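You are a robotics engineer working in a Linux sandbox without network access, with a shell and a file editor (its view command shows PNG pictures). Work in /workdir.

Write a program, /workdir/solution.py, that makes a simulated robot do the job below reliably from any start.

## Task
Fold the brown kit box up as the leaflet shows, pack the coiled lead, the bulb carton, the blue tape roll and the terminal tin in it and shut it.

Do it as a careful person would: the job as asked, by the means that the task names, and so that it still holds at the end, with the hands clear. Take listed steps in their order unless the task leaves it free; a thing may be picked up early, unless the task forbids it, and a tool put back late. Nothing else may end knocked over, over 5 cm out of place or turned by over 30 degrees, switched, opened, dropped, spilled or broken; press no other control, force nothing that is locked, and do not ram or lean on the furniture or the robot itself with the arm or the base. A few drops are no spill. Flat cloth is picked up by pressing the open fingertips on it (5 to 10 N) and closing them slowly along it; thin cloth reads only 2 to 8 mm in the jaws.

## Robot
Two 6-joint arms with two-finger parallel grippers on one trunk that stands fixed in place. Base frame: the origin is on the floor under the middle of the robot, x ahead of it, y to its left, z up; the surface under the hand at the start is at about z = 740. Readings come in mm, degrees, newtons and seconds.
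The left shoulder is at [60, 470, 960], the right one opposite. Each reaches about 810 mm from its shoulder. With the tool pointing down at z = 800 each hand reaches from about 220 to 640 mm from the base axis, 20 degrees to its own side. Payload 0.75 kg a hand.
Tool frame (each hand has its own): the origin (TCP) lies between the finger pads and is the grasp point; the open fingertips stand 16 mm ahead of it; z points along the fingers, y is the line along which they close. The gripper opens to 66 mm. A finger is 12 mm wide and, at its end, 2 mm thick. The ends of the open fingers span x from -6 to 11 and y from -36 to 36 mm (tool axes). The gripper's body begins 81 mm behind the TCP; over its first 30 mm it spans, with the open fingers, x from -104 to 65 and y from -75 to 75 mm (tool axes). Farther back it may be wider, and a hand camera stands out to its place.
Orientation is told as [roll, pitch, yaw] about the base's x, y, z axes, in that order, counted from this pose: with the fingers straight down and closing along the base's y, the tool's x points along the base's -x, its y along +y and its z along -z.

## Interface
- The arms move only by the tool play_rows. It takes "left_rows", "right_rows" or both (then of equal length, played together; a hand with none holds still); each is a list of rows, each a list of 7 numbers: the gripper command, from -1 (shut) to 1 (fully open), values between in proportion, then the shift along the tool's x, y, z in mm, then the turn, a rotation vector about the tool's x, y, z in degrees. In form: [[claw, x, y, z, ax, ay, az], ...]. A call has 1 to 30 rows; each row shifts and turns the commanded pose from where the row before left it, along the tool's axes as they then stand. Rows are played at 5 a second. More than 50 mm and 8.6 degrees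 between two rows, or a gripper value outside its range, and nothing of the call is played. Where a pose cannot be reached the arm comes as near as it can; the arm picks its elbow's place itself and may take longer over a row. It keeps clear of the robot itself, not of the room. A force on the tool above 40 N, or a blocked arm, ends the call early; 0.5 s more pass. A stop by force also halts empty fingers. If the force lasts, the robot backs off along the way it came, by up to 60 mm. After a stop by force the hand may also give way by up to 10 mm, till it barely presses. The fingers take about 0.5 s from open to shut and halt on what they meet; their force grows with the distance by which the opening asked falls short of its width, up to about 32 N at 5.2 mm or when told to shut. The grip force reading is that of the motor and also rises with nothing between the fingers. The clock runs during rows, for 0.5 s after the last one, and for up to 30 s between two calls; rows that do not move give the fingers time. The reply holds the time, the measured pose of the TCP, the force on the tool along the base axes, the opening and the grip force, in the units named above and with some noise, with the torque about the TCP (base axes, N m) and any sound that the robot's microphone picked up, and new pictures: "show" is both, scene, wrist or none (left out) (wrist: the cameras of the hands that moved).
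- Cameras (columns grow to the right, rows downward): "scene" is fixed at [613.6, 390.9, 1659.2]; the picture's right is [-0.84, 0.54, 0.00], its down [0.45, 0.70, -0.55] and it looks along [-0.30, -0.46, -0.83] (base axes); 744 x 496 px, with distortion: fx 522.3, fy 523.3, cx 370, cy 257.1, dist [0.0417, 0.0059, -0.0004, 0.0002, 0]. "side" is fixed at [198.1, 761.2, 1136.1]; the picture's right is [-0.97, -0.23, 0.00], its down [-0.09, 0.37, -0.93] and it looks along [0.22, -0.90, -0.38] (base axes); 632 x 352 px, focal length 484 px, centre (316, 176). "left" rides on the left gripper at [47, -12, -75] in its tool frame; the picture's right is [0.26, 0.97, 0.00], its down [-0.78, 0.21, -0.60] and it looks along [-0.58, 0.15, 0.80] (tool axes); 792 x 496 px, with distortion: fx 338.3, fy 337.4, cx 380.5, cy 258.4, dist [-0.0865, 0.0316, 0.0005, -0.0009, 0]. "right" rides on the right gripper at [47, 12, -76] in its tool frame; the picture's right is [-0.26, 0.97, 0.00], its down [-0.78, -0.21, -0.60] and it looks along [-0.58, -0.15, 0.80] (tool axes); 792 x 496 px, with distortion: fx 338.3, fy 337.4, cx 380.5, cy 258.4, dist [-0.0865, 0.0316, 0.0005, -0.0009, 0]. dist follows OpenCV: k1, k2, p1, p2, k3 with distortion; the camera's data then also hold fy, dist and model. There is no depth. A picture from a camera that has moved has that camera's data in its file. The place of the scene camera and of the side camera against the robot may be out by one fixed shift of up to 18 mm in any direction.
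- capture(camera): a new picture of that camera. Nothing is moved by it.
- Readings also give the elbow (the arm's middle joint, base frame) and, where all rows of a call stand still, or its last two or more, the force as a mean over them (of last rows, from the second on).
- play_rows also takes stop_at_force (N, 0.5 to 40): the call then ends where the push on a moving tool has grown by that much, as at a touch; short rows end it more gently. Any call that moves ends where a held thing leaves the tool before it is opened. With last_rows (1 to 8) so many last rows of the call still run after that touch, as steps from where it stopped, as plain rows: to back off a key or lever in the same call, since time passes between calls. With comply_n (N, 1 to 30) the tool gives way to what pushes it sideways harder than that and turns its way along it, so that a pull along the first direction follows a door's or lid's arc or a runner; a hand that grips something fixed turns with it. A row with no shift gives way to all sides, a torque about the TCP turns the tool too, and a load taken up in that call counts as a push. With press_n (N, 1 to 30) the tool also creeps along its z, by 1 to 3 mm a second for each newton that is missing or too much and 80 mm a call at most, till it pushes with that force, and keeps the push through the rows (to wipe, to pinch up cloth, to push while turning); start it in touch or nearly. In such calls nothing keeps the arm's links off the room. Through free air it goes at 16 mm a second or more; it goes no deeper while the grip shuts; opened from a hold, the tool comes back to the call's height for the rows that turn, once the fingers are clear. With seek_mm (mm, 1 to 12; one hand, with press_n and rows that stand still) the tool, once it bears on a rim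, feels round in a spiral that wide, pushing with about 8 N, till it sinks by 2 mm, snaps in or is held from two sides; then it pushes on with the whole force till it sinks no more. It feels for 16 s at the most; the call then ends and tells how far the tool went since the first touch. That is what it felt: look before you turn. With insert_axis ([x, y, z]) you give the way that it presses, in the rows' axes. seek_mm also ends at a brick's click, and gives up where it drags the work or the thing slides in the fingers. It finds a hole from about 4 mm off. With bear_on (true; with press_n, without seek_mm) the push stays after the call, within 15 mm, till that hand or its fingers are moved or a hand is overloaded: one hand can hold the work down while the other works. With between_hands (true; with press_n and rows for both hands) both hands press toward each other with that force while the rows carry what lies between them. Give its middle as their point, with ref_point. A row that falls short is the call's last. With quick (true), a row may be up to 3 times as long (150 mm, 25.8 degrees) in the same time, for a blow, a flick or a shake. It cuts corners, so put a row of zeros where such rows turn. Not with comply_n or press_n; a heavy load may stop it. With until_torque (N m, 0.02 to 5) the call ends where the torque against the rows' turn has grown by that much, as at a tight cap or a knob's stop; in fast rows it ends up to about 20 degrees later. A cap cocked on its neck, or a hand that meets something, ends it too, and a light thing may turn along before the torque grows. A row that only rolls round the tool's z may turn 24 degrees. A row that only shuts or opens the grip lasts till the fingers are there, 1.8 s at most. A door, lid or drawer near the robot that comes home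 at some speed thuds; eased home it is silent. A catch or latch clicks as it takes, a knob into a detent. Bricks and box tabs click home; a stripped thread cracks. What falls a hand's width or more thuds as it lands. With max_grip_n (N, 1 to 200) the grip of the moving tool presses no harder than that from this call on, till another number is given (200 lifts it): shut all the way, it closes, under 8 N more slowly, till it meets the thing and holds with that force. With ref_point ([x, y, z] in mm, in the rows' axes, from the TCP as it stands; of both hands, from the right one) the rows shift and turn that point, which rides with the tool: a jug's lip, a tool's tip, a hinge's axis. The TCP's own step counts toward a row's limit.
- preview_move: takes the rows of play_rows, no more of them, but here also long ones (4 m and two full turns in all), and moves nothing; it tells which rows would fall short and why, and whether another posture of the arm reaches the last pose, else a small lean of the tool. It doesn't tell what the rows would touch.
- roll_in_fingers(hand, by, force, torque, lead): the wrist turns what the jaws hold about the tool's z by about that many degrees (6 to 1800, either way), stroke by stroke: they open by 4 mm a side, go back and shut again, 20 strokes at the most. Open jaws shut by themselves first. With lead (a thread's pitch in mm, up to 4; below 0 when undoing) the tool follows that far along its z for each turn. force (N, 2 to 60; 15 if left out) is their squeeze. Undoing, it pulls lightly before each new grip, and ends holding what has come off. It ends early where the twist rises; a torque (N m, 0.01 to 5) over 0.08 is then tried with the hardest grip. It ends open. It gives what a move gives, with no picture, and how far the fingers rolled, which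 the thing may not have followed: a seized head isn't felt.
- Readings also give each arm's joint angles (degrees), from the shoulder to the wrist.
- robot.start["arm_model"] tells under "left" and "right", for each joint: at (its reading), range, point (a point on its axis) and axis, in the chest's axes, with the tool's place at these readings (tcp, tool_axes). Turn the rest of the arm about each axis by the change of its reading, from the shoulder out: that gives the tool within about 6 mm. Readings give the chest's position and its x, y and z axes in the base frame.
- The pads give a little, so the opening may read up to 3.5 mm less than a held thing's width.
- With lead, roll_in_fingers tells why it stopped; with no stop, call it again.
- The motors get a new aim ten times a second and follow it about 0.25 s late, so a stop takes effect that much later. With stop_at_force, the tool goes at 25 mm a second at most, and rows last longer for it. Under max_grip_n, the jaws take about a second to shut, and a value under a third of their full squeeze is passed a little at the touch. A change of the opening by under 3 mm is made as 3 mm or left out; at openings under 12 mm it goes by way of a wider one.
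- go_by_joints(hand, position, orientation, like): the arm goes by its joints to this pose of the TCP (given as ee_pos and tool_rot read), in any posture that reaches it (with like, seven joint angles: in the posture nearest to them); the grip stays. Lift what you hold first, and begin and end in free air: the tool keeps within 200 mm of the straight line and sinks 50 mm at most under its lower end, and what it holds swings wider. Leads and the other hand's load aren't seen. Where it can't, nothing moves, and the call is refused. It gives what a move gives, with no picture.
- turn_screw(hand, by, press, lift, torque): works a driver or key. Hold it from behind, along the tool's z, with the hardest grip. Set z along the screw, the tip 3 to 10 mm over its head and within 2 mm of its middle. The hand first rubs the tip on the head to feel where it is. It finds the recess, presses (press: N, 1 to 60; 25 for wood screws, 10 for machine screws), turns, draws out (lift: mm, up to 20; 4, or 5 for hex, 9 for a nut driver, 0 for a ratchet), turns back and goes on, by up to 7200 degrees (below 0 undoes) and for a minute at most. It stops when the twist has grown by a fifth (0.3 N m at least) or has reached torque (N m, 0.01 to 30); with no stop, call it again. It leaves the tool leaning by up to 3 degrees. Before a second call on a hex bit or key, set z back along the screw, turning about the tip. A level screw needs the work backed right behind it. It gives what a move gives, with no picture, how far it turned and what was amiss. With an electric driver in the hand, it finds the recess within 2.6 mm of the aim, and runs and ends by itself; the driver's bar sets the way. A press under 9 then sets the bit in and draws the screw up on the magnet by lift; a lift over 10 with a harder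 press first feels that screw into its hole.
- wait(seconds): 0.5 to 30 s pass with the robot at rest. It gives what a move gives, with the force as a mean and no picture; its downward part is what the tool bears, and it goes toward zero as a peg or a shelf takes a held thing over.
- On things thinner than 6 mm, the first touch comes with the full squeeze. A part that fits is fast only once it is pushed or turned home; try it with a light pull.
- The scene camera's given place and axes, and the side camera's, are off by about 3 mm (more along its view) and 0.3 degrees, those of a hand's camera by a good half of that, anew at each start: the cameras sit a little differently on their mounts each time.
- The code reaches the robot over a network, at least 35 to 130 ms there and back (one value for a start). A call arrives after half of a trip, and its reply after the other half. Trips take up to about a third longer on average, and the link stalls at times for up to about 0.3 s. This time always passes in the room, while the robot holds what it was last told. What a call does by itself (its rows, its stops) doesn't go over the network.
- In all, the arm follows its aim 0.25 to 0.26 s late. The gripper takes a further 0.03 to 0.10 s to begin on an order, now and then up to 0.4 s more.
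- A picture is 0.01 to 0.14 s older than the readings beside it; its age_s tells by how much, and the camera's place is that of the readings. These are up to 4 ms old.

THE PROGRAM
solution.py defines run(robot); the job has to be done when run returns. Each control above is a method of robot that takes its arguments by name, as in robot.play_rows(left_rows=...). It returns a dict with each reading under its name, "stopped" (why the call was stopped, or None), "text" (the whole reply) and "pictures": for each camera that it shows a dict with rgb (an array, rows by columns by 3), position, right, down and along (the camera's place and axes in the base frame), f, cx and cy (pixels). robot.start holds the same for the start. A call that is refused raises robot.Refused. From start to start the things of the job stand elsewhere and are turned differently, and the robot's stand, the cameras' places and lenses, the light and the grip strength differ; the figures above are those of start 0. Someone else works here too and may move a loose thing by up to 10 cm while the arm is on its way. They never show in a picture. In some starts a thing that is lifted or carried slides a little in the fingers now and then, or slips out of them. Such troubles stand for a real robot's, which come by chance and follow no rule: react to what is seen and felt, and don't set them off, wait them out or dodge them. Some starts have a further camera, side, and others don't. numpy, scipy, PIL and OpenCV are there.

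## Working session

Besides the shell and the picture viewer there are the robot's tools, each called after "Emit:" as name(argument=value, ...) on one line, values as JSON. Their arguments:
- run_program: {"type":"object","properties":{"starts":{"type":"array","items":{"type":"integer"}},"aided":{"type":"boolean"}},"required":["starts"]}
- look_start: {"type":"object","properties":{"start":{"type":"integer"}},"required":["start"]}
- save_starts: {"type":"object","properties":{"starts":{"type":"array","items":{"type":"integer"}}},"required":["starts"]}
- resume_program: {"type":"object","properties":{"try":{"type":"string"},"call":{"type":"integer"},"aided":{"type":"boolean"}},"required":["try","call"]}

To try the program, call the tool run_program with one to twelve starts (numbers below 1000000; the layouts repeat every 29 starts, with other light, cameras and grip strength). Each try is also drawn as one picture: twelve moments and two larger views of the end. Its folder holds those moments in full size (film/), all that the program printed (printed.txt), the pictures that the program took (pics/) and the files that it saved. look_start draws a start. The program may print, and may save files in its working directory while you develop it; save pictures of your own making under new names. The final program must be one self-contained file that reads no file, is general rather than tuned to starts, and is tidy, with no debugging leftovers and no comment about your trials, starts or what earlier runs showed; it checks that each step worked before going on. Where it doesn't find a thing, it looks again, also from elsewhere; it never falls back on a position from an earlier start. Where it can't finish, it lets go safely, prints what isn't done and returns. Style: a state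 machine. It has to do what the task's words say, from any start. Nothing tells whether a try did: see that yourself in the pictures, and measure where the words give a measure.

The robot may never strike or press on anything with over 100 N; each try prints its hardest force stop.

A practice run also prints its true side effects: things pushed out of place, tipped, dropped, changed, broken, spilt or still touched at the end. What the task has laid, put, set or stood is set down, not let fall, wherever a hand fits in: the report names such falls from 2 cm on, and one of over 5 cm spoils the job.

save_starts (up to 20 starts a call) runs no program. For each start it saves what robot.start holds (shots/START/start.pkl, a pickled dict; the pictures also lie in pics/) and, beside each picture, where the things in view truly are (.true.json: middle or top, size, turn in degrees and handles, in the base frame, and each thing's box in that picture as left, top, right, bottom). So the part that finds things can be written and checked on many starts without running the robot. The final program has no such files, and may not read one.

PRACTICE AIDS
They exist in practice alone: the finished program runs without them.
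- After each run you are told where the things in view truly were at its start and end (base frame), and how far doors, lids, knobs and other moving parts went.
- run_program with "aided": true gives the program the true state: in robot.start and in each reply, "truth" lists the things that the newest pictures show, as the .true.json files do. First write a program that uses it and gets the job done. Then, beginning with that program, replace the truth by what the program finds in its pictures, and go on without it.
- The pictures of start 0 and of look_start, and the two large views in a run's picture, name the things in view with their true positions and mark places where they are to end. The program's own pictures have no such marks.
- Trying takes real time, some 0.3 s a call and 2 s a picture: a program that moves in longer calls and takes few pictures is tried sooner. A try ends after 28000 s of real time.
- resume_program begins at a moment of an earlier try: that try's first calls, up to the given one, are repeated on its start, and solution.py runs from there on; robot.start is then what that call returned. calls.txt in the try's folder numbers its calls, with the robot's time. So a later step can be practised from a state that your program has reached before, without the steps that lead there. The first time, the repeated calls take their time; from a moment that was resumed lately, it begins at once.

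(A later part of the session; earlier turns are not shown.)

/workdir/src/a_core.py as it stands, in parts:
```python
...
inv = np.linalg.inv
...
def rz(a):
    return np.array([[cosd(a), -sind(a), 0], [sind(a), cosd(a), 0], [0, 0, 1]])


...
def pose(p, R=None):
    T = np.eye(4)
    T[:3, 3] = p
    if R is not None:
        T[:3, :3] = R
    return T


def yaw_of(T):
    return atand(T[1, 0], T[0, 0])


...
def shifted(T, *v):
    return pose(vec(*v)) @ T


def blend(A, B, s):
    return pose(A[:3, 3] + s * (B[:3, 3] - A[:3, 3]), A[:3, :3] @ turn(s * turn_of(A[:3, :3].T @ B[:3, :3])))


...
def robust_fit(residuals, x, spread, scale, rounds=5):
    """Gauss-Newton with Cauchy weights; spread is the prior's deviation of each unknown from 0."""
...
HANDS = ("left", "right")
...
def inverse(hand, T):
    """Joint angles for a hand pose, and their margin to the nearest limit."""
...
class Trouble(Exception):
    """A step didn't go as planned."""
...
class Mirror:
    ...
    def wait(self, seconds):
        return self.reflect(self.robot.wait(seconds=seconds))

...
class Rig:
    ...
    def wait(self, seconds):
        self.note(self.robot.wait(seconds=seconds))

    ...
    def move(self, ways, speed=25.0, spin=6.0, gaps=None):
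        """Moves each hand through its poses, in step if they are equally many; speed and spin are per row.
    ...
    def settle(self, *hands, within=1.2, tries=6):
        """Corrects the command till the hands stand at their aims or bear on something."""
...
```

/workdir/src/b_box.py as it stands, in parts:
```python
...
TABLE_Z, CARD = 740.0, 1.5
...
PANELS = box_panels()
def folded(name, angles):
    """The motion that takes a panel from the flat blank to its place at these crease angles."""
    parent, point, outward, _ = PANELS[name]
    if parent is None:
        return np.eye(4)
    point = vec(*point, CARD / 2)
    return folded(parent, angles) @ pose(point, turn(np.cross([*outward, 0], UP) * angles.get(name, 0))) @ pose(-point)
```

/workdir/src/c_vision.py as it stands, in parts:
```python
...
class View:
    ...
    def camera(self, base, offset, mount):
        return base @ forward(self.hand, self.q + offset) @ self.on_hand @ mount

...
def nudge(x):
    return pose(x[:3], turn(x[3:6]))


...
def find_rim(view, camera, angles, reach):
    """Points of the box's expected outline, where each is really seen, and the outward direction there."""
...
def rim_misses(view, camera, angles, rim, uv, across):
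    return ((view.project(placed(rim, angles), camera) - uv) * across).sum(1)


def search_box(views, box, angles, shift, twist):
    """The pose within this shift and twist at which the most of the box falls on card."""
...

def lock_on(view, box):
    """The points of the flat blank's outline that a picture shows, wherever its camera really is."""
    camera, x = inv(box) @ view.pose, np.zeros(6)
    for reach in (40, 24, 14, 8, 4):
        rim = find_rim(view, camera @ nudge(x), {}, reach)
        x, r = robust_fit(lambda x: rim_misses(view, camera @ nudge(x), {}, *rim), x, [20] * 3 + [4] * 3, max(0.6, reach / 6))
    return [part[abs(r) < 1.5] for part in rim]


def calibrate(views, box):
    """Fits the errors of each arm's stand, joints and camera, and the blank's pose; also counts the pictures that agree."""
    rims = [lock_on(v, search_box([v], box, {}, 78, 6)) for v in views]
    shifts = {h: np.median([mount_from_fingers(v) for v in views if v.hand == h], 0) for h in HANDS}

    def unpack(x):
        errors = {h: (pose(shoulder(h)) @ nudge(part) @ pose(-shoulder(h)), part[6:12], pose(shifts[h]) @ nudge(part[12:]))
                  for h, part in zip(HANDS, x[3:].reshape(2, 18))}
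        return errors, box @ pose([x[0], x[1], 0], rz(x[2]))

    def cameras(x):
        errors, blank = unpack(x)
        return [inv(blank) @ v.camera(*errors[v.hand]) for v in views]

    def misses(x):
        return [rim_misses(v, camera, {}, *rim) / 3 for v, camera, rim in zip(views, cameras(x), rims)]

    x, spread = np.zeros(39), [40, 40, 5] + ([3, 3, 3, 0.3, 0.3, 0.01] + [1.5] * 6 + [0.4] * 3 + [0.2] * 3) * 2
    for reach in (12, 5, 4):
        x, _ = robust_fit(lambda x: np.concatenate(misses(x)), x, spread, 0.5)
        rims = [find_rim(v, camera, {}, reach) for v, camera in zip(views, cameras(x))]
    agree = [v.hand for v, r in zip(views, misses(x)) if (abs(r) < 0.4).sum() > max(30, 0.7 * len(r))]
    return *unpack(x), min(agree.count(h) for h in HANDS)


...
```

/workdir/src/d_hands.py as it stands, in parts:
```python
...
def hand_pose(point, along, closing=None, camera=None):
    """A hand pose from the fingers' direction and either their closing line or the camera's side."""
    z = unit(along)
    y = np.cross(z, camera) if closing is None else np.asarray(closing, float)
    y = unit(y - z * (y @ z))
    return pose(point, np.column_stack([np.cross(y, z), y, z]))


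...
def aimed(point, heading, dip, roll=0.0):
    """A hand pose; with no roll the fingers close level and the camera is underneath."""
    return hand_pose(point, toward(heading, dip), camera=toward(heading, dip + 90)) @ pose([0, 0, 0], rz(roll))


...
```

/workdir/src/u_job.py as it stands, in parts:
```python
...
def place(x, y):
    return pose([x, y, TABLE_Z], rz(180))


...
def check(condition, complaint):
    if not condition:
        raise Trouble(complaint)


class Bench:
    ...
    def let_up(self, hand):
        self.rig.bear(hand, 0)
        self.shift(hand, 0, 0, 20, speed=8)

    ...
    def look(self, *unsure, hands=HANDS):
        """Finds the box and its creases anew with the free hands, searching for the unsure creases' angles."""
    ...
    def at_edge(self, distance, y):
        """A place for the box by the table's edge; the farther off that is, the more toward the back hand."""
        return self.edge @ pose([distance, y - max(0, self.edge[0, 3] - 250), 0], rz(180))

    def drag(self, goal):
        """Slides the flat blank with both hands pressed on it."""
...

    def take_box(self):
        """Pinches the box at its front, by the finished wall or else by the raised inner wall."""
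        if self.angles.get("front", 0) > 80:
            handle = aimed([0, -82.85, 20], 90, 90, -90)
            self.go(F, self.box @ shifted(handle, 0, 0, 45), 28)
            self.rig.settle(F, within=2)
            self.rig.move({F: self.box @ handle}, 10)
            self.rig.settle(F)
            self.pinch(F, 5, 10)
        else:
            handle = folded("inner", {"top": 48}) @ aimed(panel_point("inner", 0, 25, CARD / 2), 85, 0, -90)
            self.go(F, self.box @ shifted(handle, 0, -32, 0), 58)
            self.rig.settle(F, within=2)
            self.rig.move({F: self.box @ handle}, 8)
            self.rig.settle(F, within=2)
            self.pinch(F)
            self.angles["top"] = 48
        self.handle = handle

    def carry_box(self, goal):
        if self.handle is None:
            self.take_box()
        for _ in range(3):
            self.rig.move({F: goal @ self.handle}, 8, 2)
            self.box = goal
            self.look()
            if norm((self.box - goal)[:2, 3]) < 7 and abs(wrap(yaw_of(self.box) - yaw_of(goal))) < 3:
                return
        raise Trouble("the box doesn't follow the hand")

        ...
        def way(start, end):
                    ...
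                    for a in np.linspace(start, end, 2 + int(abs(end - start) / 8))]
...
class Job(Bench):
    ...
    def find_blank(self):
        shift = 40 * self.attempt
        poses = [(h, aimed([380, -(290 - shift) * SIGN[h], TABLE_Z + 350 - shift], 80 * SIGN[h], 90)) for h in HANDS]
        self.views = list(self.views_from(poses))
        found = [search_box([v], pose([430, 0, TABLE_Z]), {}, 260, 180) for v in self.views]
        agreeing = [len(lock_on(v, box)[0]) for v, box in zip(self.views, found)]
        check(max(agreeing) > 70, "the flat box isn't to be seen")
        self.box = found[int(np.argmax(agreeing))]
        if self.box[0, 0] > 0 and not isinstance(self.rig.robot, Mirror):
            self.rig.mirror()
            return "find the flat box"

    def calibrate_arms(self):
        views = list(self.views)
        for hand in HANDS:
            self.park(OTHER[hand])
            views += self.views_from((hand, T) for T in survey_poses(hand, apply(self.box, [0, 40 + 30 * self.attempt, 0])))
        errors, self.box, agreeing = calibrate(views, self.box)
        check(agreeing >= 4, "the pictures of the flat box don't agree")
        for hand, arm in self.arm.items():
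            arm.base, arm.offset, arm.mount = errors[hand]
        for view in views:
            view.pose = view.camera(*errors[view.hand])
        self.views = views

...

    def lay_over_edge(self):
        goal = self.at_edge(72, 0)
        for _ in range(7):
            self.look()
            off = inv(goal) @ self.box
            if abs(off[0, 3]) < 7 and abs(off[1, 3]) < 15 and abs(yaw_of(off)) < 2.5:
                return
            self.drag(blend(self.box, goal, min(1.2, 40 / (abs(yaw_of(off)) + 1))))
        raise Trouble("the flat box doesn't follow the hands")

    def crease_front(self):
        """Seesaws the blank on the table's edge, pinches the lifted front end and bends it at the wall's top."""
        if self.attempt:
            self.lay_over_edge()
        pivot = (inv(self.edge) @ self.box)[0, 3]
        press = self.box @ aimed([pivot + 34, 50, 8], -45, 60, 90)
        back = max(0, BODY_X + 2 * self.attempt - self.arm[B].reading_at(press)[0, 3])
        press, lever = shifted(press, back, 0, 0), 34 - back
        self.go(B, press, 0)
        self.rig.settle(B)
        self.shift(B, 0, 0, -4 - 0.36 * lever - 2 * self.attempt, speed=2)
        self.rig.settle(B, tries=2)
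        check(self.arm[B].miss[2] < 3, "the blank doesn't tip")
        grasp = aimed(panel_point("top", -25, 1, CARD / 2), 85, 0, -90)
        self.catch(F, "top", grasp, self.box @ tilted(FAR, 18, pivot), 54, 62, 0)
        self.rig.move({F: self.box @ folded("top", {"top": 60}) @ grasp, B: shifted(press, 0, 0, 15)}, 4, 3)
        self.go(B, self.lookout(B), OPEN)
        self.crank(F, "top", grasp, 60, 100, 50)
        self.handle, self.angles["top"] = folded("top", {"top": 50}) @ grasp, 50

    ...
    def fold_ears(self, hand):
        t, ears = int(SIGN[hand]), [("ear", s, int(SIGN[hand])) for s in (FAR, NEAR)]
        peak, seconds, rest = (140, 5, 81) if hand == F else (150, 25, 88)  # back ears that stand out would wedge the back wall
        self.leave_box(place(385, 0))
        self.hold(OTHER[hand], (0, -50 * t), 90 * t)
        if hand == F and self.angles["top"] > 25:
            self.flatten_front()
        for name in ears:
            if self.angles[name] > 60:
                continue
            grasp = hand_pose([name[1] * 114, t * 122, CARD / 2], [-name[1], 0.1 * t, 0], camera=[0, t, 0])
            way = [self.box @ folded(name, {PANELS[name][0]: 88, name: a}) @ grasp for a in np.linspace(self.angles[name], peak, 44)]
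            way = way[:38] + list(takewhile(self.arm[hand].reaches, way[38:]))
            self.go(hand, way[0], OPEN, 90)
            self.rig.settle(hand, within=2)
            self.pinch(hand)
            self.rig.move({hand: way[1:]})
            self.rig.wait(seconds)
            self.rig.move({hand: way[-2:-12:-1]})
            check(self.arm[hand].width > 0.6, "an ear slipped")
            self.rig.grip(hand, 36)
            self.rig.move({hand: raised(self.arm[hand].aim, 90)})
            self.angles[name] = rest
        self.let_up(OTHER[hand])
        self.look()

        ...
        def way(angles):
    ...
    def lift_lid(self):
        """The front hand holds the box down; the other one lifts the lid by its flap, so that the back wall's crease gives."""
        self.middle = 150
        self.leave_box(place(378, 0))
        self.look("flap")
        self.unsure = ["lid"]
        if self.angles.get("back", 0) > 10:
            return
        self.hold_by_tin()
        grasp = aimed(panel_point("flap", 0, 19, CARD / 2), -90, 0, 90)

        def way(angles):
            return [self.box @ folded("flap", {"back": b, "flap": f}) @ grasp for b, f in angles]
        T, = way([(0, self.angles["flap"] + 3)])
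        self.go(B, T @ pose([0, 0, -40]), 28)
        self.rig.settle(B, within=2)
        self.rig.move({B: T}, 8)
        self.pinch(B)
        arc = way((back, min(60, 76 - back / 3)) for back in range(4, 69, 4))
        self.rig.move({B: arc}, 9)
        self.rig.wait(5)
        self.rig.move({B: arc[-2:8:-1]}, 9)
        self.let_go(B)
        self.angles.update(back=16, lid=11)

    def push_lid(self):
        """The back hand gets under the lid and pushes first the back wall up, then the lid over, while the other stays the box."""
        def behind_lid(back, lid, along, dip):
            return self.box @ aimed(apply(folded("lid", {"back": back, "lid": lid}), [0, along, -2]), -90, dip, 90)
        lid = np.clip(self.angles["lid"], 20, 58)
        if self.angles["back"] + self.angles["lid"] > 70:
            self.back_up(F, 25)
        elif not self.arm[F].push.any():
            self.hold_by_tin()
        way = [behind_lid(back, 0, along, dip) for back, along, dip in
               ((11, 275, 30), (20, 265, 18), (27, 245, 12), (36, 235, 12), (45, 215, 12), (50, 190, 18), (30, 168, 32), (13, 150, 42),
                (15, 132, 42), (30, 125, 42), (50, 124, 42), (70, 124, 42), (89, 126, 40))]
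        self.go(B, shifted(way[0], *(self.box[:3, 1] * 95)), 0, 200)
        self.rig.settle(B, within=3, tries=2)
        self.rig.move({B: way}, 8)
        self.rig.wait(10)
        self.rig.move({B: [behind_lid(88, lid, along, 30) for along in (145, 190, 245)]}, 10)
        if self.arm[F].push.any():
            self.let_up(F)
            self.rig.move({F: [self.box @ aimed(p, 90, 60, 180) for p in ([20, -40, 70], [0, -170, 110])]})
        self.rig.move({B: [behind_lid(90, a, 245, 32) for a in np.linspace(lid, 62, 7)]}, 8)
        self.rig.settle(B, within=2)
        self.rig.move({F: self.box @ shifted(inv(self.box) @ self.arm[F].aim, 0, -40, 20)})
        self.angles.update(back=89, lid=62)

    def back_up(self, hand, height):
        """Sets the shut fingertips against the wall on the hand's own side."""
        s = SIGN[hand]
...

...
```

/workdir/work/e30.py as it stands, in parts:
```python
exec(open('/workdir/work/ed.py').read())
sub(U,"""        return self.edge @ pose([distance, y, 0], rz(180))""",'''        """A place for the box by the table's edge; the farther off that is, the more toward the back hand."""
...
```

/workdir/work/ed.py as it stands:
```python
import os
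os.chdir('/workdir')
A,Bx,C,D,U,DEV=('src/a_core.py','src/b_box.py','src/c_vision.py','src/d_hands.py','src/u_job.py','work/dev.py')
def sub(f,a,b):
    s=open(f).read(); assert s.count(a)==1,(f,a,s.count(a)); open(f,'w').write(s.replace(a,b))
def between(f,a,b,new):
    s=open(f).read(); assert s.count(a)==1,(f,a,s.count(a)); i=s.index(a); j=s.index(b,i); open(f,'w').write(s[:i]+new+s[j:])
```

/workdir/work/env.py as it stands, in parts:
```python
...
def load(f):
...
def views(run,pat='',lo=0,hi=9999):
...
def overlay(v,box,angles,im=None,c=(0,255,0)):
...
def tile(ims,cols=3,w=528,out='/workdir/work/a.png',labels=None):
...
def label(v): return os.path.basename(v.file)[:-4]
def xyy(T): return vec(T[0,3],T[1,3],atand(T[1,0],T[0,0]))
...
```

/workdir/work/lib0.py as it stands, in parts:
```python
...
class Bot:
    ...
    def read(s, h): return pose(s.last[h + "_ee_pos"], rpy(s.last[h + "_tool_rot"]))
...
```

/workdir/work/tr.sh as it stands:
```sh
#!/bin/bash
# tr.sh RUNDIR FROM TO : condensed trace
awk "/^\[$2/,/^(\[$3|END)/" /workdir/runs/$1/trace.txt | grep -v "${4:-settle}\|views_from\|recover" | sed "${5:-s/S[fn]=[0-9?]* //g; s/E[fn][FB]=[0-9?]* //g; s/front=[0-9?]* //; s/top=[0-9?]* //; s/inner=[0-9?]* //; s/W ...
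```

```bash
cd /workdir && cat > work/e31.py <<'E'
exec(open('/workdir/work/ed.py').read())
sub(U,'''self.angles["back"] + self.angles["lid"] > 70:''','''self.angles["back"] + self.angles["lid"] > 60:''')
between(U,'''        self.rig.move({B: [behind_lid(88, lid, along, 30) for along in (145, 190, 245)]}, 10)''','''        self.rig.settle(B, within=2)
        self.rig.move({F: self.box @ shifted''','''        if self.arm[F].push.any():
            self.rig.move({B: way[-2:-4:-1]}, 8)
            self.let_up(F)
            self.rig.move({F: [self.box @ aimed(p, 90, 60, 180) for p in ([20, -40, 70], [0, -130, 90])]})
            self.back_up(F, 25)
            self.rig.move({B: way[-2:]}, 8)
        self.rig.settle(B, within=2, tries=2)
        self.rig.move({B: [behind_lid(88, lid, along, 30) for along in (145, 190, 245)]}, 10)
        self.rig.move({B: [behind_lid(90, a, 245, 32) for a in np.linspace(lid, 62, 7)]}, 8)
''')
E
python3 work/e31.py; bash work/tr.sh 054_start74 "08 " "09_1" zzz "s/zz//;" | cut -c1-170 | tail -48; grep -A12 "^\[03 " runs/054_start74/dev.txt | cut -c1-200
```

```text
 212 stand_up.overfold.settle | F [-21.9 -46. 23.9] m[-3.2 -1. 1.7] w65.9
 213 stand_up.overfold.settle | F [-20.8 -45.9 22.4] m[-2.1 -0.9 0.2] w65.9
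 215 stand_up.overfold | F [-67.7 -45.2 92.3] m[-0.4 -0.2 2.3] w65.5
 216 stand_up.overfold.go | F [110.5 -44.9 11.8] m[-0.8 0.1 2.8] w65.5
 217 stand_up.overfold.settle | F [109.6 -43.3 10.1] m[-1.7 1.7 1.1] w65.5
 218 stand_up.overfold.settle | F [110.3 -45.3 8.6] m[-1. -0.3 -0.4] w65.5
 219 stand_up.overfold | F [ 26.8 -41. 25.5] m[8.1 4. 3.3] w65.9
 220 stand_up.overfold.settle | F [ 23.7 -40.3 23.7] m[4.9 4.7 1.4] w65.9
 221 stand_up.overfold.settle | F [ 20.8 -40.1 23.3] m[2.1 4.9 1.1] w65.9
 223 stand_up.overfold | F [ 66.3 -45.3 93.1] m[-1. -0.3 3.1] w65.5
 224 stand_up.let_up.bear | B [-5.3 48.4 4.1] m[-5.3 -1.6 2.6] w0.0
 225 stand_up.let_up.shift | B [-2.8 48.9 24.2] m[-2.8 -1.1 2.7] w0.0
 look 229: moved [-3.2 0.6 -0.5] err [ 0.2 -2.7 -0.2] Sf~95 Sn~87 ['383/0.007'] | Sf=94 Sn=87 EfF=-35 EnF=-13 EfB=-38 EnB=-13 top=43
[09 @229 446s] fold the front ears in
 230 fold_ears.hold.go | B [-0.7 50.2 17.5] m[-0.7 0.2 1. ] w0.0
 231 fold_ears.hold | B [-2. 48.5 4. ] m[-2. -1.5 2.5] w0.0
 232 fold_ears.hold.bear | B [-3.1 48.6 3.3] m[-3.1 -1.4 1.8] w0.0
 233 fold_ears.flatten_front.go | F [ -1.1 -145.5 37. ] m[-1.1 1.3 3.5] w0.0
 234 fold_ears.flatten_front | F [ -0.2 -171.1 1.8] m[-0.2 1. 2.6] w0.0
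 235 fold_ears.flatten_front.bear | F [ -0.2 -171.1 1.7] m[-0.2 1. 2.4] w0.0
 237 fold_ears.flatten_front.let_up.bear | F [ -0.3 -171.1 1.7] m[-0.3 1. 2.4] w0.0
 238 fold_ears.flatten_front.let_up.shift | F [ -1.5 -170.4 21.8] m[-1.5 1.7 2.6] w0.0
 239 fold_ears.go | F [-103.2 -117.8 28.5] m[0. 0.8 0.6] w65.5
 240 fold_ears.pinch.grip | F [-103.5 -119.4 24.3] m[-0.2 -0.8 -3.7] w1.5
 241 fold_ears | F [-46.8 -82.2 27.8] m[ 1.1 0.1 -2.1] w1.5
 242 fold_ears | F [-58.9 -53.1 26.3] m[ 3. -0.7 -3. ] w1.5
 244 fold_ears | F [-45.6 -75.4 27.9] m[ 3.1 -0.9 -2. ] w1.5
 245 fold_ears.grip | F [-46.2 -75.3 32. ] m[ 2.5 -0.8 2.2] w36.3
 246 fold_ears | F [-49. -75. 94.1] m[-0.3 -0.5 4.1] w36.3
 247 fold_ears.go | F [ 102.6 -119.3 31.9] m[-0.7 -0.7 3.9] w65.9
 248 fold_ears.settle | F [ 103.6 -120.8 26.1] m[ 0.4 -2.2 -1.8] w65.9
 249 fold_ears.settle | F [ 103.6 -117.3 28. ] m[0.4 1.3 0.1] w65.9
 250 fold_ears.pinch.grip | F [ 104.5 -116. 28.1] m[1.2 2.6 0.1] w1.5
 TEXT 251 stops so far: 1
 STOPPED 251 stopped in row 26 (left hand): the arm was blocked; the commanded pose is now the measured one
 251 fold_ears | F [ 25.3 -126.6 28.5] m[0. 0. 0.] w10.0
 TROUBLE 251 stopped in row 26 (left hand): the arm was blocked; the commanded pose is now the measured one ['<lambda>', 'fold_ears', 'move', 'follow', '_send']
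 TEXT 252 stops so far: 1
 TEXT 253 stops so far: 1
 TEXT 254 stops so far: 1
 TEXT 255 stops so far: 1
 TEXT 256 stops so far: 1
 TEXT 257 stops so far: 1
 TEXT 259 stops so far: 1
 TEXT 261 stops so far: 1
 TEXT 263 stops so far: 1
 look 264: moved [ 43.4 18. -44.1] err [ 0.3 -2.3 -0.2] ['295/0.008'] | Sf=77 Sn=88 EfF=80 EnF=-4 EfB=-29 top=18
[09_1 @264 527s] fold the front ears in
[03 @35 93s] make room
   item terminal tin [ 409.  -439.9] true [ 408. -443.] -> [ 347.2 -458.8] true [ 345. -462.]
   TROUBLE 60 the hand missed the coiled lead ['make_room', 'set_aside', '_carry', 'carry_item']
   look 67: moved [-0.3 -0.1  0. ] err [ 0.5 -2.6 -0.2] ['328/0.011'] | 
[03_1 @67 146s] make room
   TROUBLE 75 the coiled lead has been moved ['make_room', 'set_aside', '_carry']
   look 81: moved [-0.2  0.1 -0. ] err [ 0.2 -2.6 -0.2] ['327/0.010'] | 
[03_2 @81 170s] make room
   item coiled lead [415.8 317.4] true [419. 318.] -> [419.3 400. ] true [423. 399.]
   item blue tape roll [575.2 242.8] true [578. 240.] -> [593.2 338.9] true [596. 337.]
[04 @128 230s] lay the blank over the table's edge
   look 132: moved [ 0.3 -0.   0. ] err [ 0.5 -2.6 -0.2] ['326/0.010'] | 
   look 146: moved [-28.1  -3.1   2.2] err [ 0.6 -1.5  0.4] ['291/0.006'] | 
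```

```bash
cd /workdir && ls runs/054_start74/ runs/054_start74/film; sed -n 248,253p runs/054_start74/calls.txt | cut -c1-400; cd work; cat > /tmp/x.py <<'E'
exec(open('/workdir/work/env.py').read())
st=pickle.load(open('/workdir/runs/054_start74/ck_09.pkl','rb')); box=st['data']['box']; print(xyy(box), st['data']['angles'])
a=st['arms']['left']; t=-1
for s in (-1,1):
  name=('ear',s,-1)
  grasp = hand_pose([name[1] * 114, t * 122, CARD / 2], [-name[1], 0.1 * t, 0], camera=[0, t, 0])
  for ang in np.linspace(-24,140,12):
    T=box @ folded(name, {PANELS[name][0]: 88, name: ang}) @ grasp
    print(s,round(ang),inverse('left',inv(a['base'])@T)[0]-a['offset'],(inv(box)@T)[:3,3])
E
PYTHONPATH=$PYTHONPATH:. python3 /tmp/x.py
```

```text
runs/054_start74/:
calls.txt
ck_00.pkl
ck_01.pkl
ck_02.pkl
ck_03.pkl
ck_03_1.pkl
ck_03_2.pkl
ck_04.pkl
ck_05.pkl
ck_06.pkl
ck_07.pkl
ck_08.pkl
ck_09.pkl
ck_09_1.pkl
ck_09_2.pkl
ck_09_3.pkl
ck_09_4.pkl
dev.txt
film
film.png
pics
printed.txt
solution.py
trace.txt
v

runs/054_start74/film:
00_0s.png
01_35s.png
02_59s.png
03_90s.png
04_115s.png
05_150s.png
06_191s.png
07_238s.png
08_299s.png
09_373s.png
10_464s.png
11_550s.png
248 497.8 s play_rows
249 498.6 s play_rows
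250 500.4 s play_rows
251 506.1 s play_rows
252 507.5 s play_rows
253 509.3 s play_rows
[384.8  -0.3 179.8] {'top': 50, ('side', -1): np.float64(94.83543246336991), ('side', 1): np.float64(87.40241034424689), ('ear', -1, 1): -24, ('ear', -1, -1): -24, ('ear', 1, 1): -24, ('ear', 1, -1): -24}
-1 -24 [ 42.1  56.1  52.   -4.9  74.1 -70.8] [-103.2 -118.6   27.9]
-1 -9 [ 42.2  55.2  53.8  -4.2  74.6 -55.9] [ -93.4 -121.5   28.3]
-1 6 [ 42.5  54.5  55.2  -3.2  75.1 -41.1] [ -83.2 -121.8   28.6]
-1 21 [ 42.8  54.   56.2  -1.9  75.4 -26.2] [ -73.3 -119.4   29. ]
-1 36 [ 43.1  53.7  56.8  -0.5  75.6 -11.4] [ -64.3 -114.6   29.3]
-1 51 [43.5 53.6 56.9  1.1 75.7  3.4] [ -56.8 -107.6   29.5]
-1 65 [43.9 53.8 56.6  2.6 75.6 18.3] [-51.4 -99.   29.7]
-1 80 [44.2 54.1 55.8  4.1 75.3 33.1] [-48.4 -89.2  29.8]
-1 95 [44.5 54.7 54.6  5.2 75.  48. ] [-48.  -79.   29.9]
-1 110 [44.7 55.5 53.   6.1 74.5 62.9] [-50.3 -69.   29.8]
-1 125 [44.8 56.5 51.2  6.6 74.  77.8] [-55.  -59.9  29.6]
-1 140 [44.8 57.5 49.1  6.8 73.5 92.8] [-61.9 -52.4  29.4]
1 -24 [59.7 32.4 98.7 -3.5 52.6 -4.4] [ 103.2 -118.6   27.9]
1 -9 [ 59.2  32.5  98.4  -5.4  52.4 -18.6] [  93.4 -121.5   28.3]
1 6 [ 58.8  32.8  97.9  -7.1  51.9 -32.8] [  83.2 -121.8   28.6]
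1 21 [ 58.5  33.1  97.2  -8.5  51.3 -47.2] [  73.3 -119.4   29. ]
1 36 [ 58.3  33.6  96.3  -9.5  50.5 -61.6] [  64.3 -114.6   29.3]
1 51 [ 58.2  34.1  95.4 -10.1  49.6 -76.3] [  56.8 -107.6   29.5]
1 65 [ 58.2  34.6  94.3 -10.2  48.6 -91.1] [ 51.4 -99.   29.7]
1 80 [  58.3   35.1   93.3   -9.8   47.6 -106.1] [ 48.4 -89.2  29.8]
1 95 [  58.5   35.6   92.4   -9.    46.8 -121.4] [ 48.  -79.   29.9]
1 110 [  58.8   35.9   91.7   -7.6   46.  -136.8] [ 50.3 -69.   29.8]
1 125 [  59.2   36.2   91.1   -6.    45.5 -152.4] [ 55.  -59.9  29.6]
1 140 [  59.7   36.4   90.8   -4.1   45.1 -168.2] [ 61.9 -52.4  29.4]
```

View /workdir/runs/054_start74/film.png

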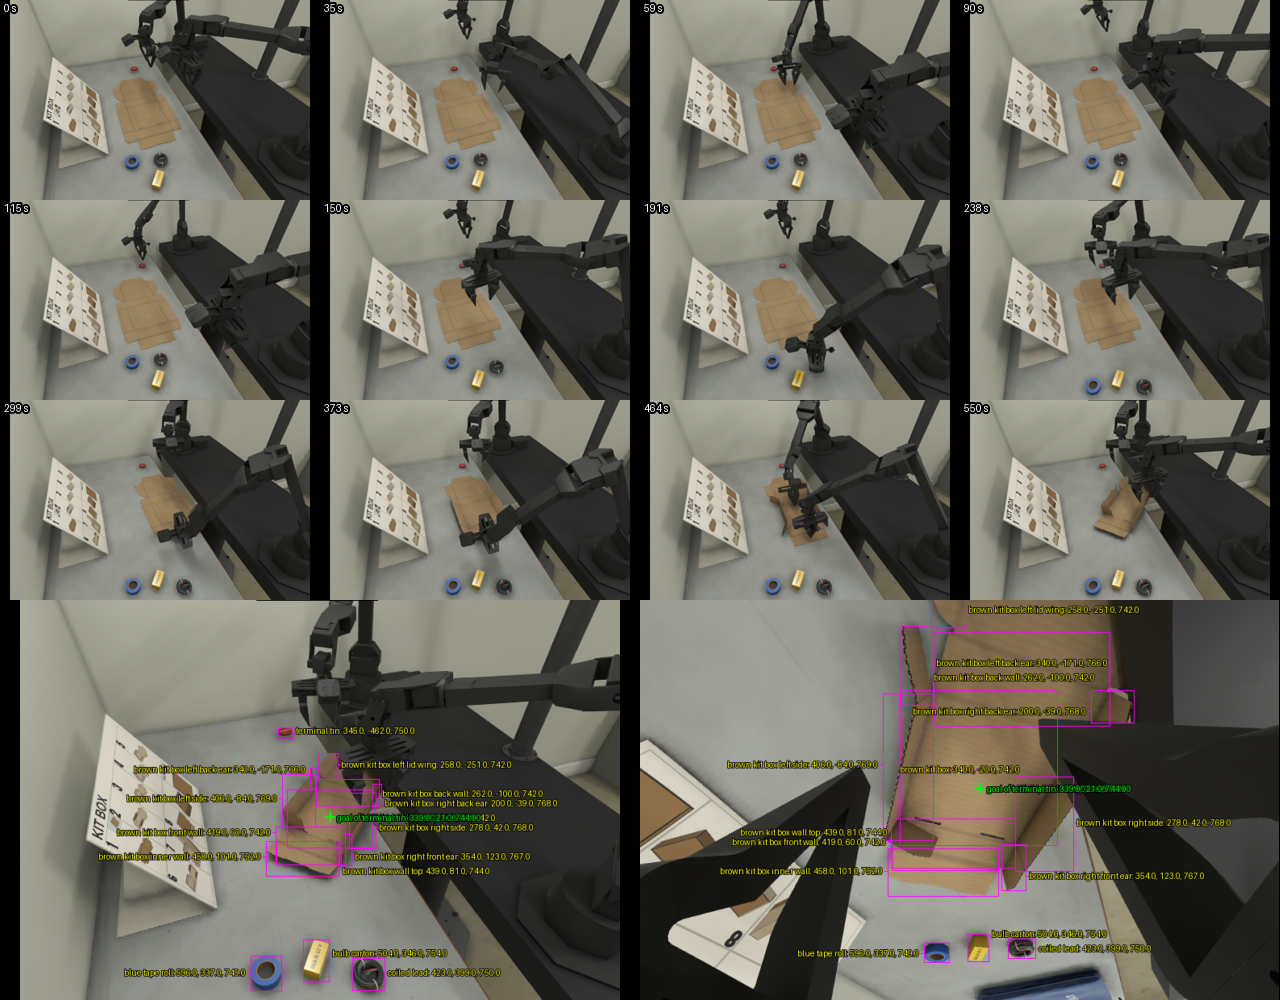

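```bash
cd /workdir/work && cat > /tmp/x.py <<'E'
exec(open('/workdir/work/env.py').read())
vs=views('054_start72','',0,26); print([label(v)[:4]+v.hand[0] for v in vs])
box=vs[2].box; print(xyy(box),xyy(vs[2].true_box))
errors,b,n=calibrate(vs,box); print(xyy(b),n,*[errors[h][1] for h in HANDS])
ims=[]
for v in vs:
    r0=lock_on(v, search_box([v], box, {}, 78, 6))
    v.pose=v.camera(*errors[v.hand]); im=overlay(v,b,{})
    for p in r0[1]: cv2.circle(im,tuple(np.round(p).astype(int)),2,(0,0,255),-1)
    ims.append(im)
tile(ims,3,520,labels=[label(v)[:4]+v.hand for v in vs])
E
PYTHONPATH=$PYTHONPATH:. python3 /tmp/x.py
```

```text
['0002l', '0004r', '0007l', '0009l', '0011l', '0013l', '0015l', '0018r', '0020r', '0022r', '0024r', '0026r']
[ 417. -260.  156.] [ 448. -132.  159.]
[ 443.5 -125.8  159.1] 2 [ 1.1 -1.1  2.1 -6.3  2.6  5.4] [ 0.6 -0.1  0.3 -0.8  0.2 -0.3]
```

View /workdir/work/a.png

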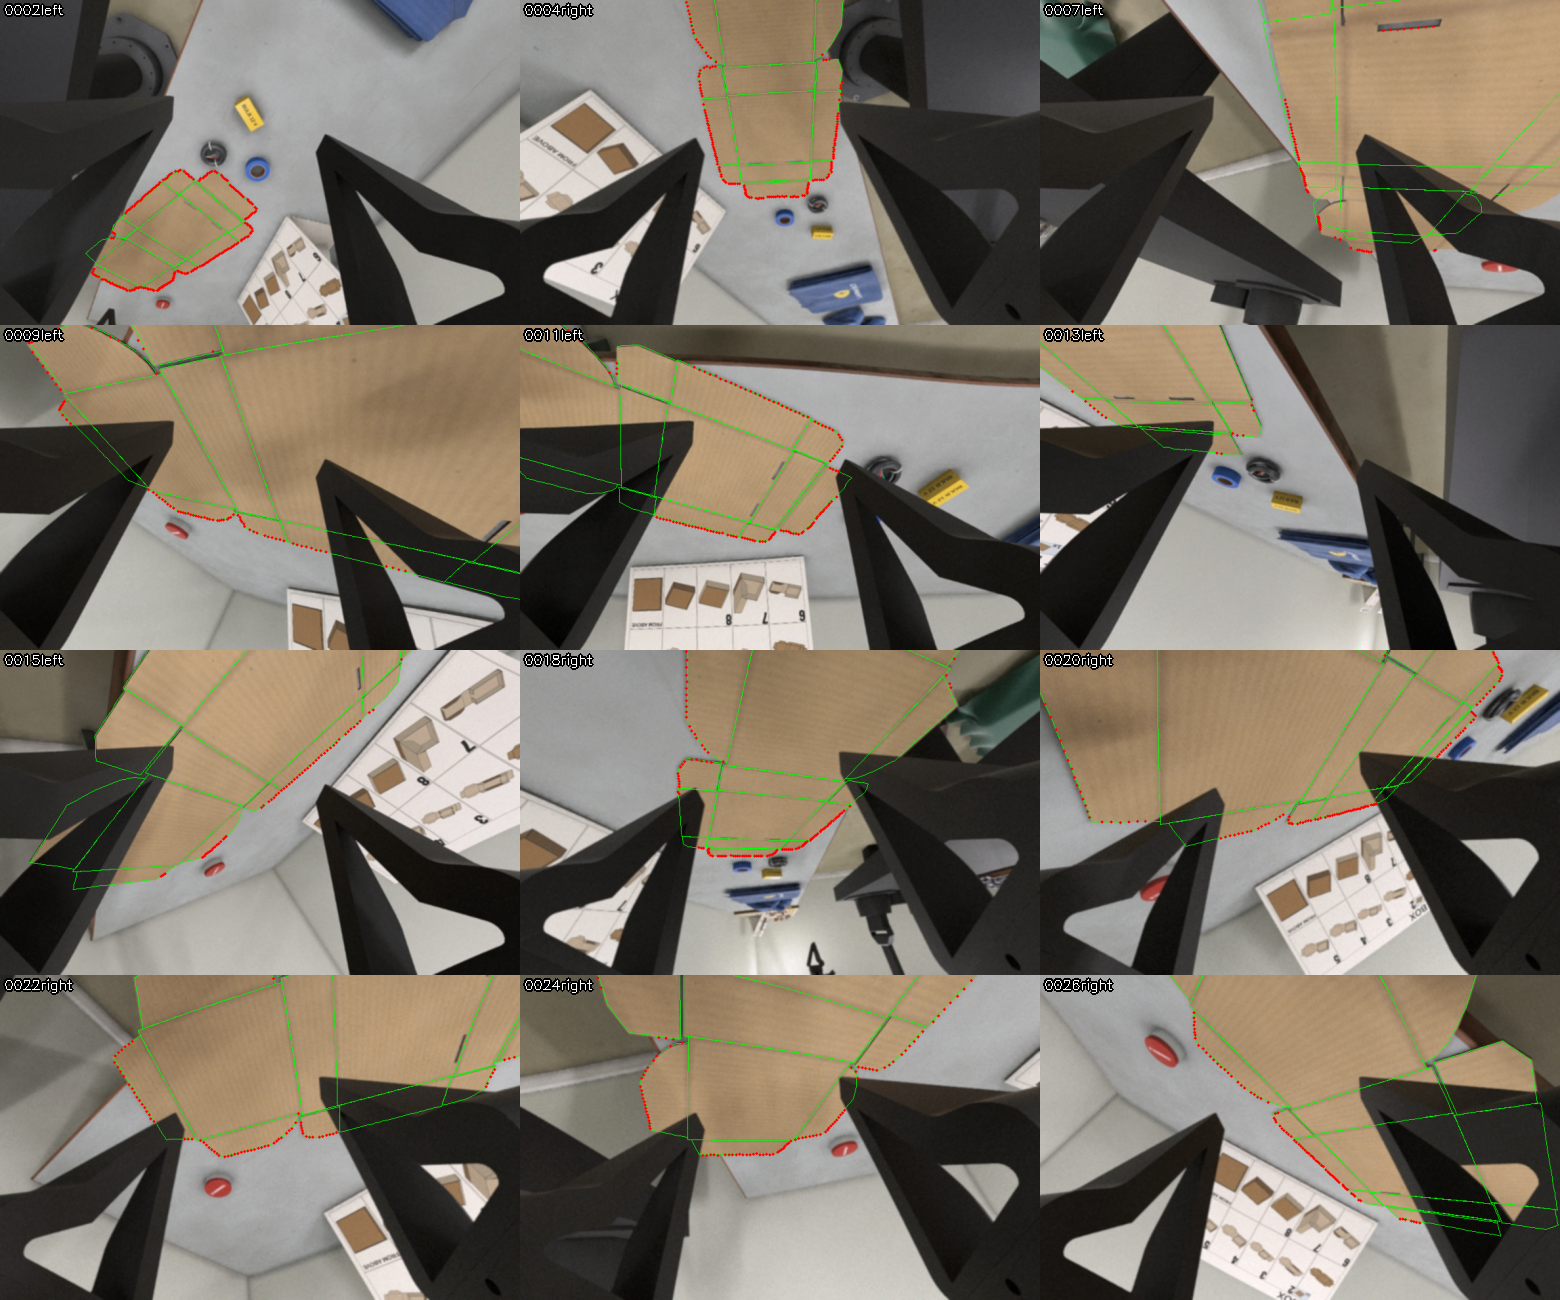

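```bash
cd /workdir/work && cat > /tmp/x.py <<'E'
exec(open('/workdir/work/env.py').read())
def lock(view, box):
    camera, x = inv(box) @ view.pose, np.zeros(6)
    for reach in (40, 24, 14, 8, 4):
        rim = find_rim(view, camera @ nudge(x), {}, reach)
        x, r = robust_fit(lambda x: rim_misses(view, camera @ nudge(x), {}, *rim), x, [20] * 3 + [4] * 3, max(0.6, reach / 6))
    camera=camera@nudge(x); R=rz(yaw_of(view.pose@inv(camera)))
    return (abs(r) < 1.5).sum(), pose([*(view.pose[:3,3]-R@camera[:3,3])[:2],740],R)
seen=set()
for d in sorted(glob.glob('/workdir/runs/05[234]*'))[::-1]:
    run=os.path.basename(d)
    if run[4:] in seen: continue
    seen.add(run[4:])
    vs=views(run,'find_blank')[-2:]
    out=[]
    for v in vs:
        b=search_box([v], pose([430, 0, TABLE_Z]), {}, 260, 180); n,b2=lock(v,b); T=vs[-1].true_box
        out.append(f"{n} {xyy(inv(T)@b)} -> {xyy(inv(T)@b2)}")
    print(run,*out,sep='  |  ')
E
PYTHONPATH=$PYTHONPATH:. timeout 570 python3 /tmp/x.py
```

```text
054_start82  |  233 [  3.4 -11.7   1. ] -> [ 5.2 -1.8 -0.3]  |  174 [-2.9 39.9  1. ] -> [-9.5  1.1 -1.8]
054_start77  |  167 [23.3  8.5 -2. ] -> [ 2.1 -4.  -3. ]  |  178 [52.2 11.9  4. ] -> [17.6 -3.6  2.5]
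054_start76  |  198 [28.6  5.1  0. ] -> [ 2.6 -7.4 -0.9]  |  218 [-12.3   9.7   0. ] -> [9.4 1.  0.8]
054_start75  |  167 [ 22.3 -26.   -8. ] -> [10.3 12.7 -1.9]  |  130 [ 4.  24.4  4. ] -> [10.3  7.6  4. ]
054_start74  |  241 [-8.1 -5.9 -1. ] -> [-1.5 -1.2  0.2]  |  240 [18.1  6.7 -1. ] -> [8.2 0.8 0.7]
054_start73  |  166 [17.3  5.4 -1. ] -> [ 4.   1.6 -1. ]  |  143 [22.6 46.2  5. ] -> [15.3  5.3  4.1]
054_start72  |  199 [-16.9 130.6  -3. ] -> [39.2 10.3 -4.7]  |  154 [ 5.4 -0.1 -3. ] -> [ 0.5 -2.7 -0.7]
054_start70  |  240 [  8.6 -18.3   5. ] -> [-19.   -8.9   3.4]  |  237 [-6.6  6.5 -1. ] -> [-5.7 -0.5 -1.2]
054_start68  |  222 [-4.1 29.8 -2. ] -> [-1.8 -6.6  0.2]  |  191 [-29.1  15.   -2. ] -> [-5.3 -3.4 -1.8]
054_start62  |  212 [11.6  3.2  4. ] -> [-7.2 -2.4  0.3]  |  217 [28.7 38.3  4. ] -> [10.  -7.3  1.6]
054_start61  |  238 [-4.6 16.4  1. ] -> [-4.  -7.6  0.9]  |  175 [-0.4  4.1 -5. ] -> [-4.7  2.8 -1.1]
054_start59  |  231 [-28.3 -58.1  -3. ] -> [-3.3  2.9  0.8]  |  244 [  4.2 -13.5  -3. ] -> [ 4.5 -1.2  0.5]
053_start83  |  202 [18.8 -6.8  1. ] -> [-13.1  -2.7   1.2]  |  193 [26.4 18.1  7. ] -> [ 12.4 -10.5   3. ]
053_start71  |  162 [ 3.  4. -2.] -> [ 1.8 -2.2  0.3]  |  155 [-22.   -3.2  -2. ] -> [-17.2  -7.5  -4.2]
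053_start69  |  210 [-12.8   2.4   0. ] -> [-9.1  0.6  2. ]  |  200 [ 2.8 26.9  0. ] -> [-8.3 -0.7 -1.1]
053_start67  |  233 [-11.9 -59.7   3. ] -> [-24.4  -9.7   3.2]  |  196 [-3.  18.9 -3. ] -> [-3.5 -3.7 -1.2]
052_start85  |  184 [  9.6 -24.9  -4. ] -> [ 8.1  1.5 -2.9]  |  183 [ -3.3 -26.7  -4. ] -> [-16.5  -0.9  -2.3]
052_start66  |  169 [ 28.9 -16.5  -4. ] -> [ 1.1 -0.8 -0.9]  |  155 [ 16.2 -19.7   2. ] -> [ 2.6 -0.3  0.8]
052_start65  |  236 [  0.2 -62.8 -10. ] -> [12.3 11.1 -2.3]  |  220 [-15.5  53.9   2. ] -> [-9.4 -3.  -1.7]
052_start64  |  169 [-25.9 -12.7   0. ] -> [-19.8  -2.4   2.7]  |  144 [24.9 -1.9  0. ] -> [15.4  5.2  3.5]
052_start60  |  238 [ -2.7 -26.9  -4. ] -> [17.6  4.1 -2.5]  |  227 [-23.8   3.2  -4. ] -> [-9.7  7.4 -3.1]
```

```bash
cd /workdir && cat > work/e32.py <<'E'
exec(open('/workdir/work/ed.py').read())
between(C,'def lock_on(view, box):','def calibrate(','''def lock_on(view, box):
    """The points of the flat blank's outline that a picture shows, however its camera is tilted, and the blank's pose."""
    camera, x = inv(box) @ view.pose, np.zeros(6)
    for reach in (40, 24, 14, 8, 4):
        rim = find_rim(view, camera @ nudge(x), {}, reach)
        x, r = robust_fit(lambda x: rim_misses(view, camera @ nudge(x), {}, *rim), x, [20] * 3 + [4] * 3, max(0.6, reach / 6))
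    camera = camera @ nudge(x)
    R = rz(yaw_of(view.pose @ inv(camera)))
    return [part[abs(r) < 1.5] for part in rim], pose([*(view.pose[:3, 3] - R @ camera[:3, 3])[:2], TABLE_Z], R)


''')
sub(C,"lock_on(v, search_box([v], box, {}, 78, 6)) for","lock_on(v, search_box([v], box, {}, 104, 6))[0] for")
between(U,"        found = [search_box([v], pose([430","        if self.box[0, 0] > 0 and",'''        found = [lock_on(v, search_box([v], pose([430, 0, TABLE_Z]), {}, 260, 180)) for v in self.views]
        rim, self.box = max(found, key=lambda sighting: len(sighting[0][0]))
        check(len(rim[0]) > 70, "the flat box isn't to be seen")
''')
sub(U,"check(agreeing >= 4,","check(agreeing >= 5 - self.attempt // 2,")
# ears ride a little high
sub(U,'''            self.rig.move({hand: way[1:]})
            self.rig.wait(seconds)
''','''            way = [shifted(T, 0, 0, 3) for T in way]  # the ear's lower edge has to pass over the flat wall
            self.rig.move({hand: way})
            self.rig.wait(seconds)
''')
# sliding
between(U,"    def lay_over_edge(self):","    def crease_front(self):",'''    def lay_over_edge(self):
        self.slide_box(self.at_edge(72, 0))

''')
sub(U,'''    def take_box(self):''','''    def slide_box(self, goal):
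        for _ in range(7):
            self.look()
            off = inv(goal) @ self.box
            if abs(off[0, 3]) < 7 and abs(off[1, 3]) < 15 and abs(yaw_of(off)) < 2.5:
                return
            self.drag(blend(self.box, goal, min(1.2, 40 / (abs(yaw_of(off)) + 1))))
        raise Trouble("the flat box doesn't follow the hands")

    def take_box(self):''')
sub(U,'''        if self.handle is None:
            self.take_box()
        for _ in range(3):''','''        if self.handle is None:
            if "front" not in self.angles and abs(yaw_of(inv(goal) @ self.box)) > 15:
                self.slide_box(place(385, 0))
            self.take_box()
        for _ in range(3):''')
E
python3 work/e32.py; cd work; cat > /tmp/x.py <<'E'
exec(open('/workdir/work/env.py').read())
import time
for run in sys.argv[1:]:
    vs=views(run,'find_blank')[-2:]; found=[lock_on(v, search_box([v], pose([430, 0, TABLE_Z]), {}, 260, 180)) for v in vs]
    rim,box=max(found,key=lambda s:len(s[0][0])); t=time.time()
    vs+=views(run,'calibrate'); errors,b,n=calibrate(vs,box)
    print(run,n,xyy(inv(vs[-1].true_box)@b),*[errors[h][1] for h in HANDS],f"{time.time()-t:.0f}s",flush=True)
E
(PYTHONPATH=$PYTHONPATH:. python3 /tmp/x.py 054_start72 054_start59 054_start75 054_start77 &  PYTHONPATH=$PYTHONPATH:. python3 /tmp/x.py 053_start72 053_start67 052_start65 054_start73; wait)
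```

```text
053_start72 6 [ 5.6 -4.3 -0. ] [ 1.1 -0.3  1.1 -6.5  3.   5.2] [ 0.4 -0.3  0.4 -0.8  0.3 -0.4] 10s
054_start72 3 [ 7.3 -4.1  0.3] [ 1.2 -0.9  1.5 -6.4  2.9  5.3] [ 0.7 -0.1  0.3 -0.8  0.2 -0.3] 11s
053_start67 6 [-4.5  1.1 -0.7] [-0.4  0.4 -0.2  2.1 -2.3 -3.8] [-0.7  0.2 -0.   0.9 -0.5 -0.9] 11s
054_start59 6 [ 2.8  1.8 -0.1] [-1.   0.1 -0.5  3.5  1.6 -1.2] [ 0.4  0.2  0.  -1.   0.2  0.8] 11s
052_start65 6 [-0.7 -2.3  0.4] [-2.1  0.1 -0.2  5.7  0.3  1.7] [-1.1 -0.   0.1  3.7 -1.2 -2.5] 10s
054_start75 6 [2.3 0.3 0.4] [-1.9  0.2 -0.1  4.6  2.   1.2] [-0.1 -0.1 -0.   1.3 -0.3  3.7] 10s
054_start73 6 [-6.3 -2.4  0.3] [-0.  -0.1 -0.6 -0.5 -1.   1.3] [-0.6  0.1 -0.4  1.9 -1.8  3.4] 10s
054_start77 6 [-4.4 -4.2  0.6] [ 0.   0.1  0.3 -2.2 -0.2  3.3] [ 0.5  0.4 -0.2 -0.1 -2.8  2.3] 10s
```

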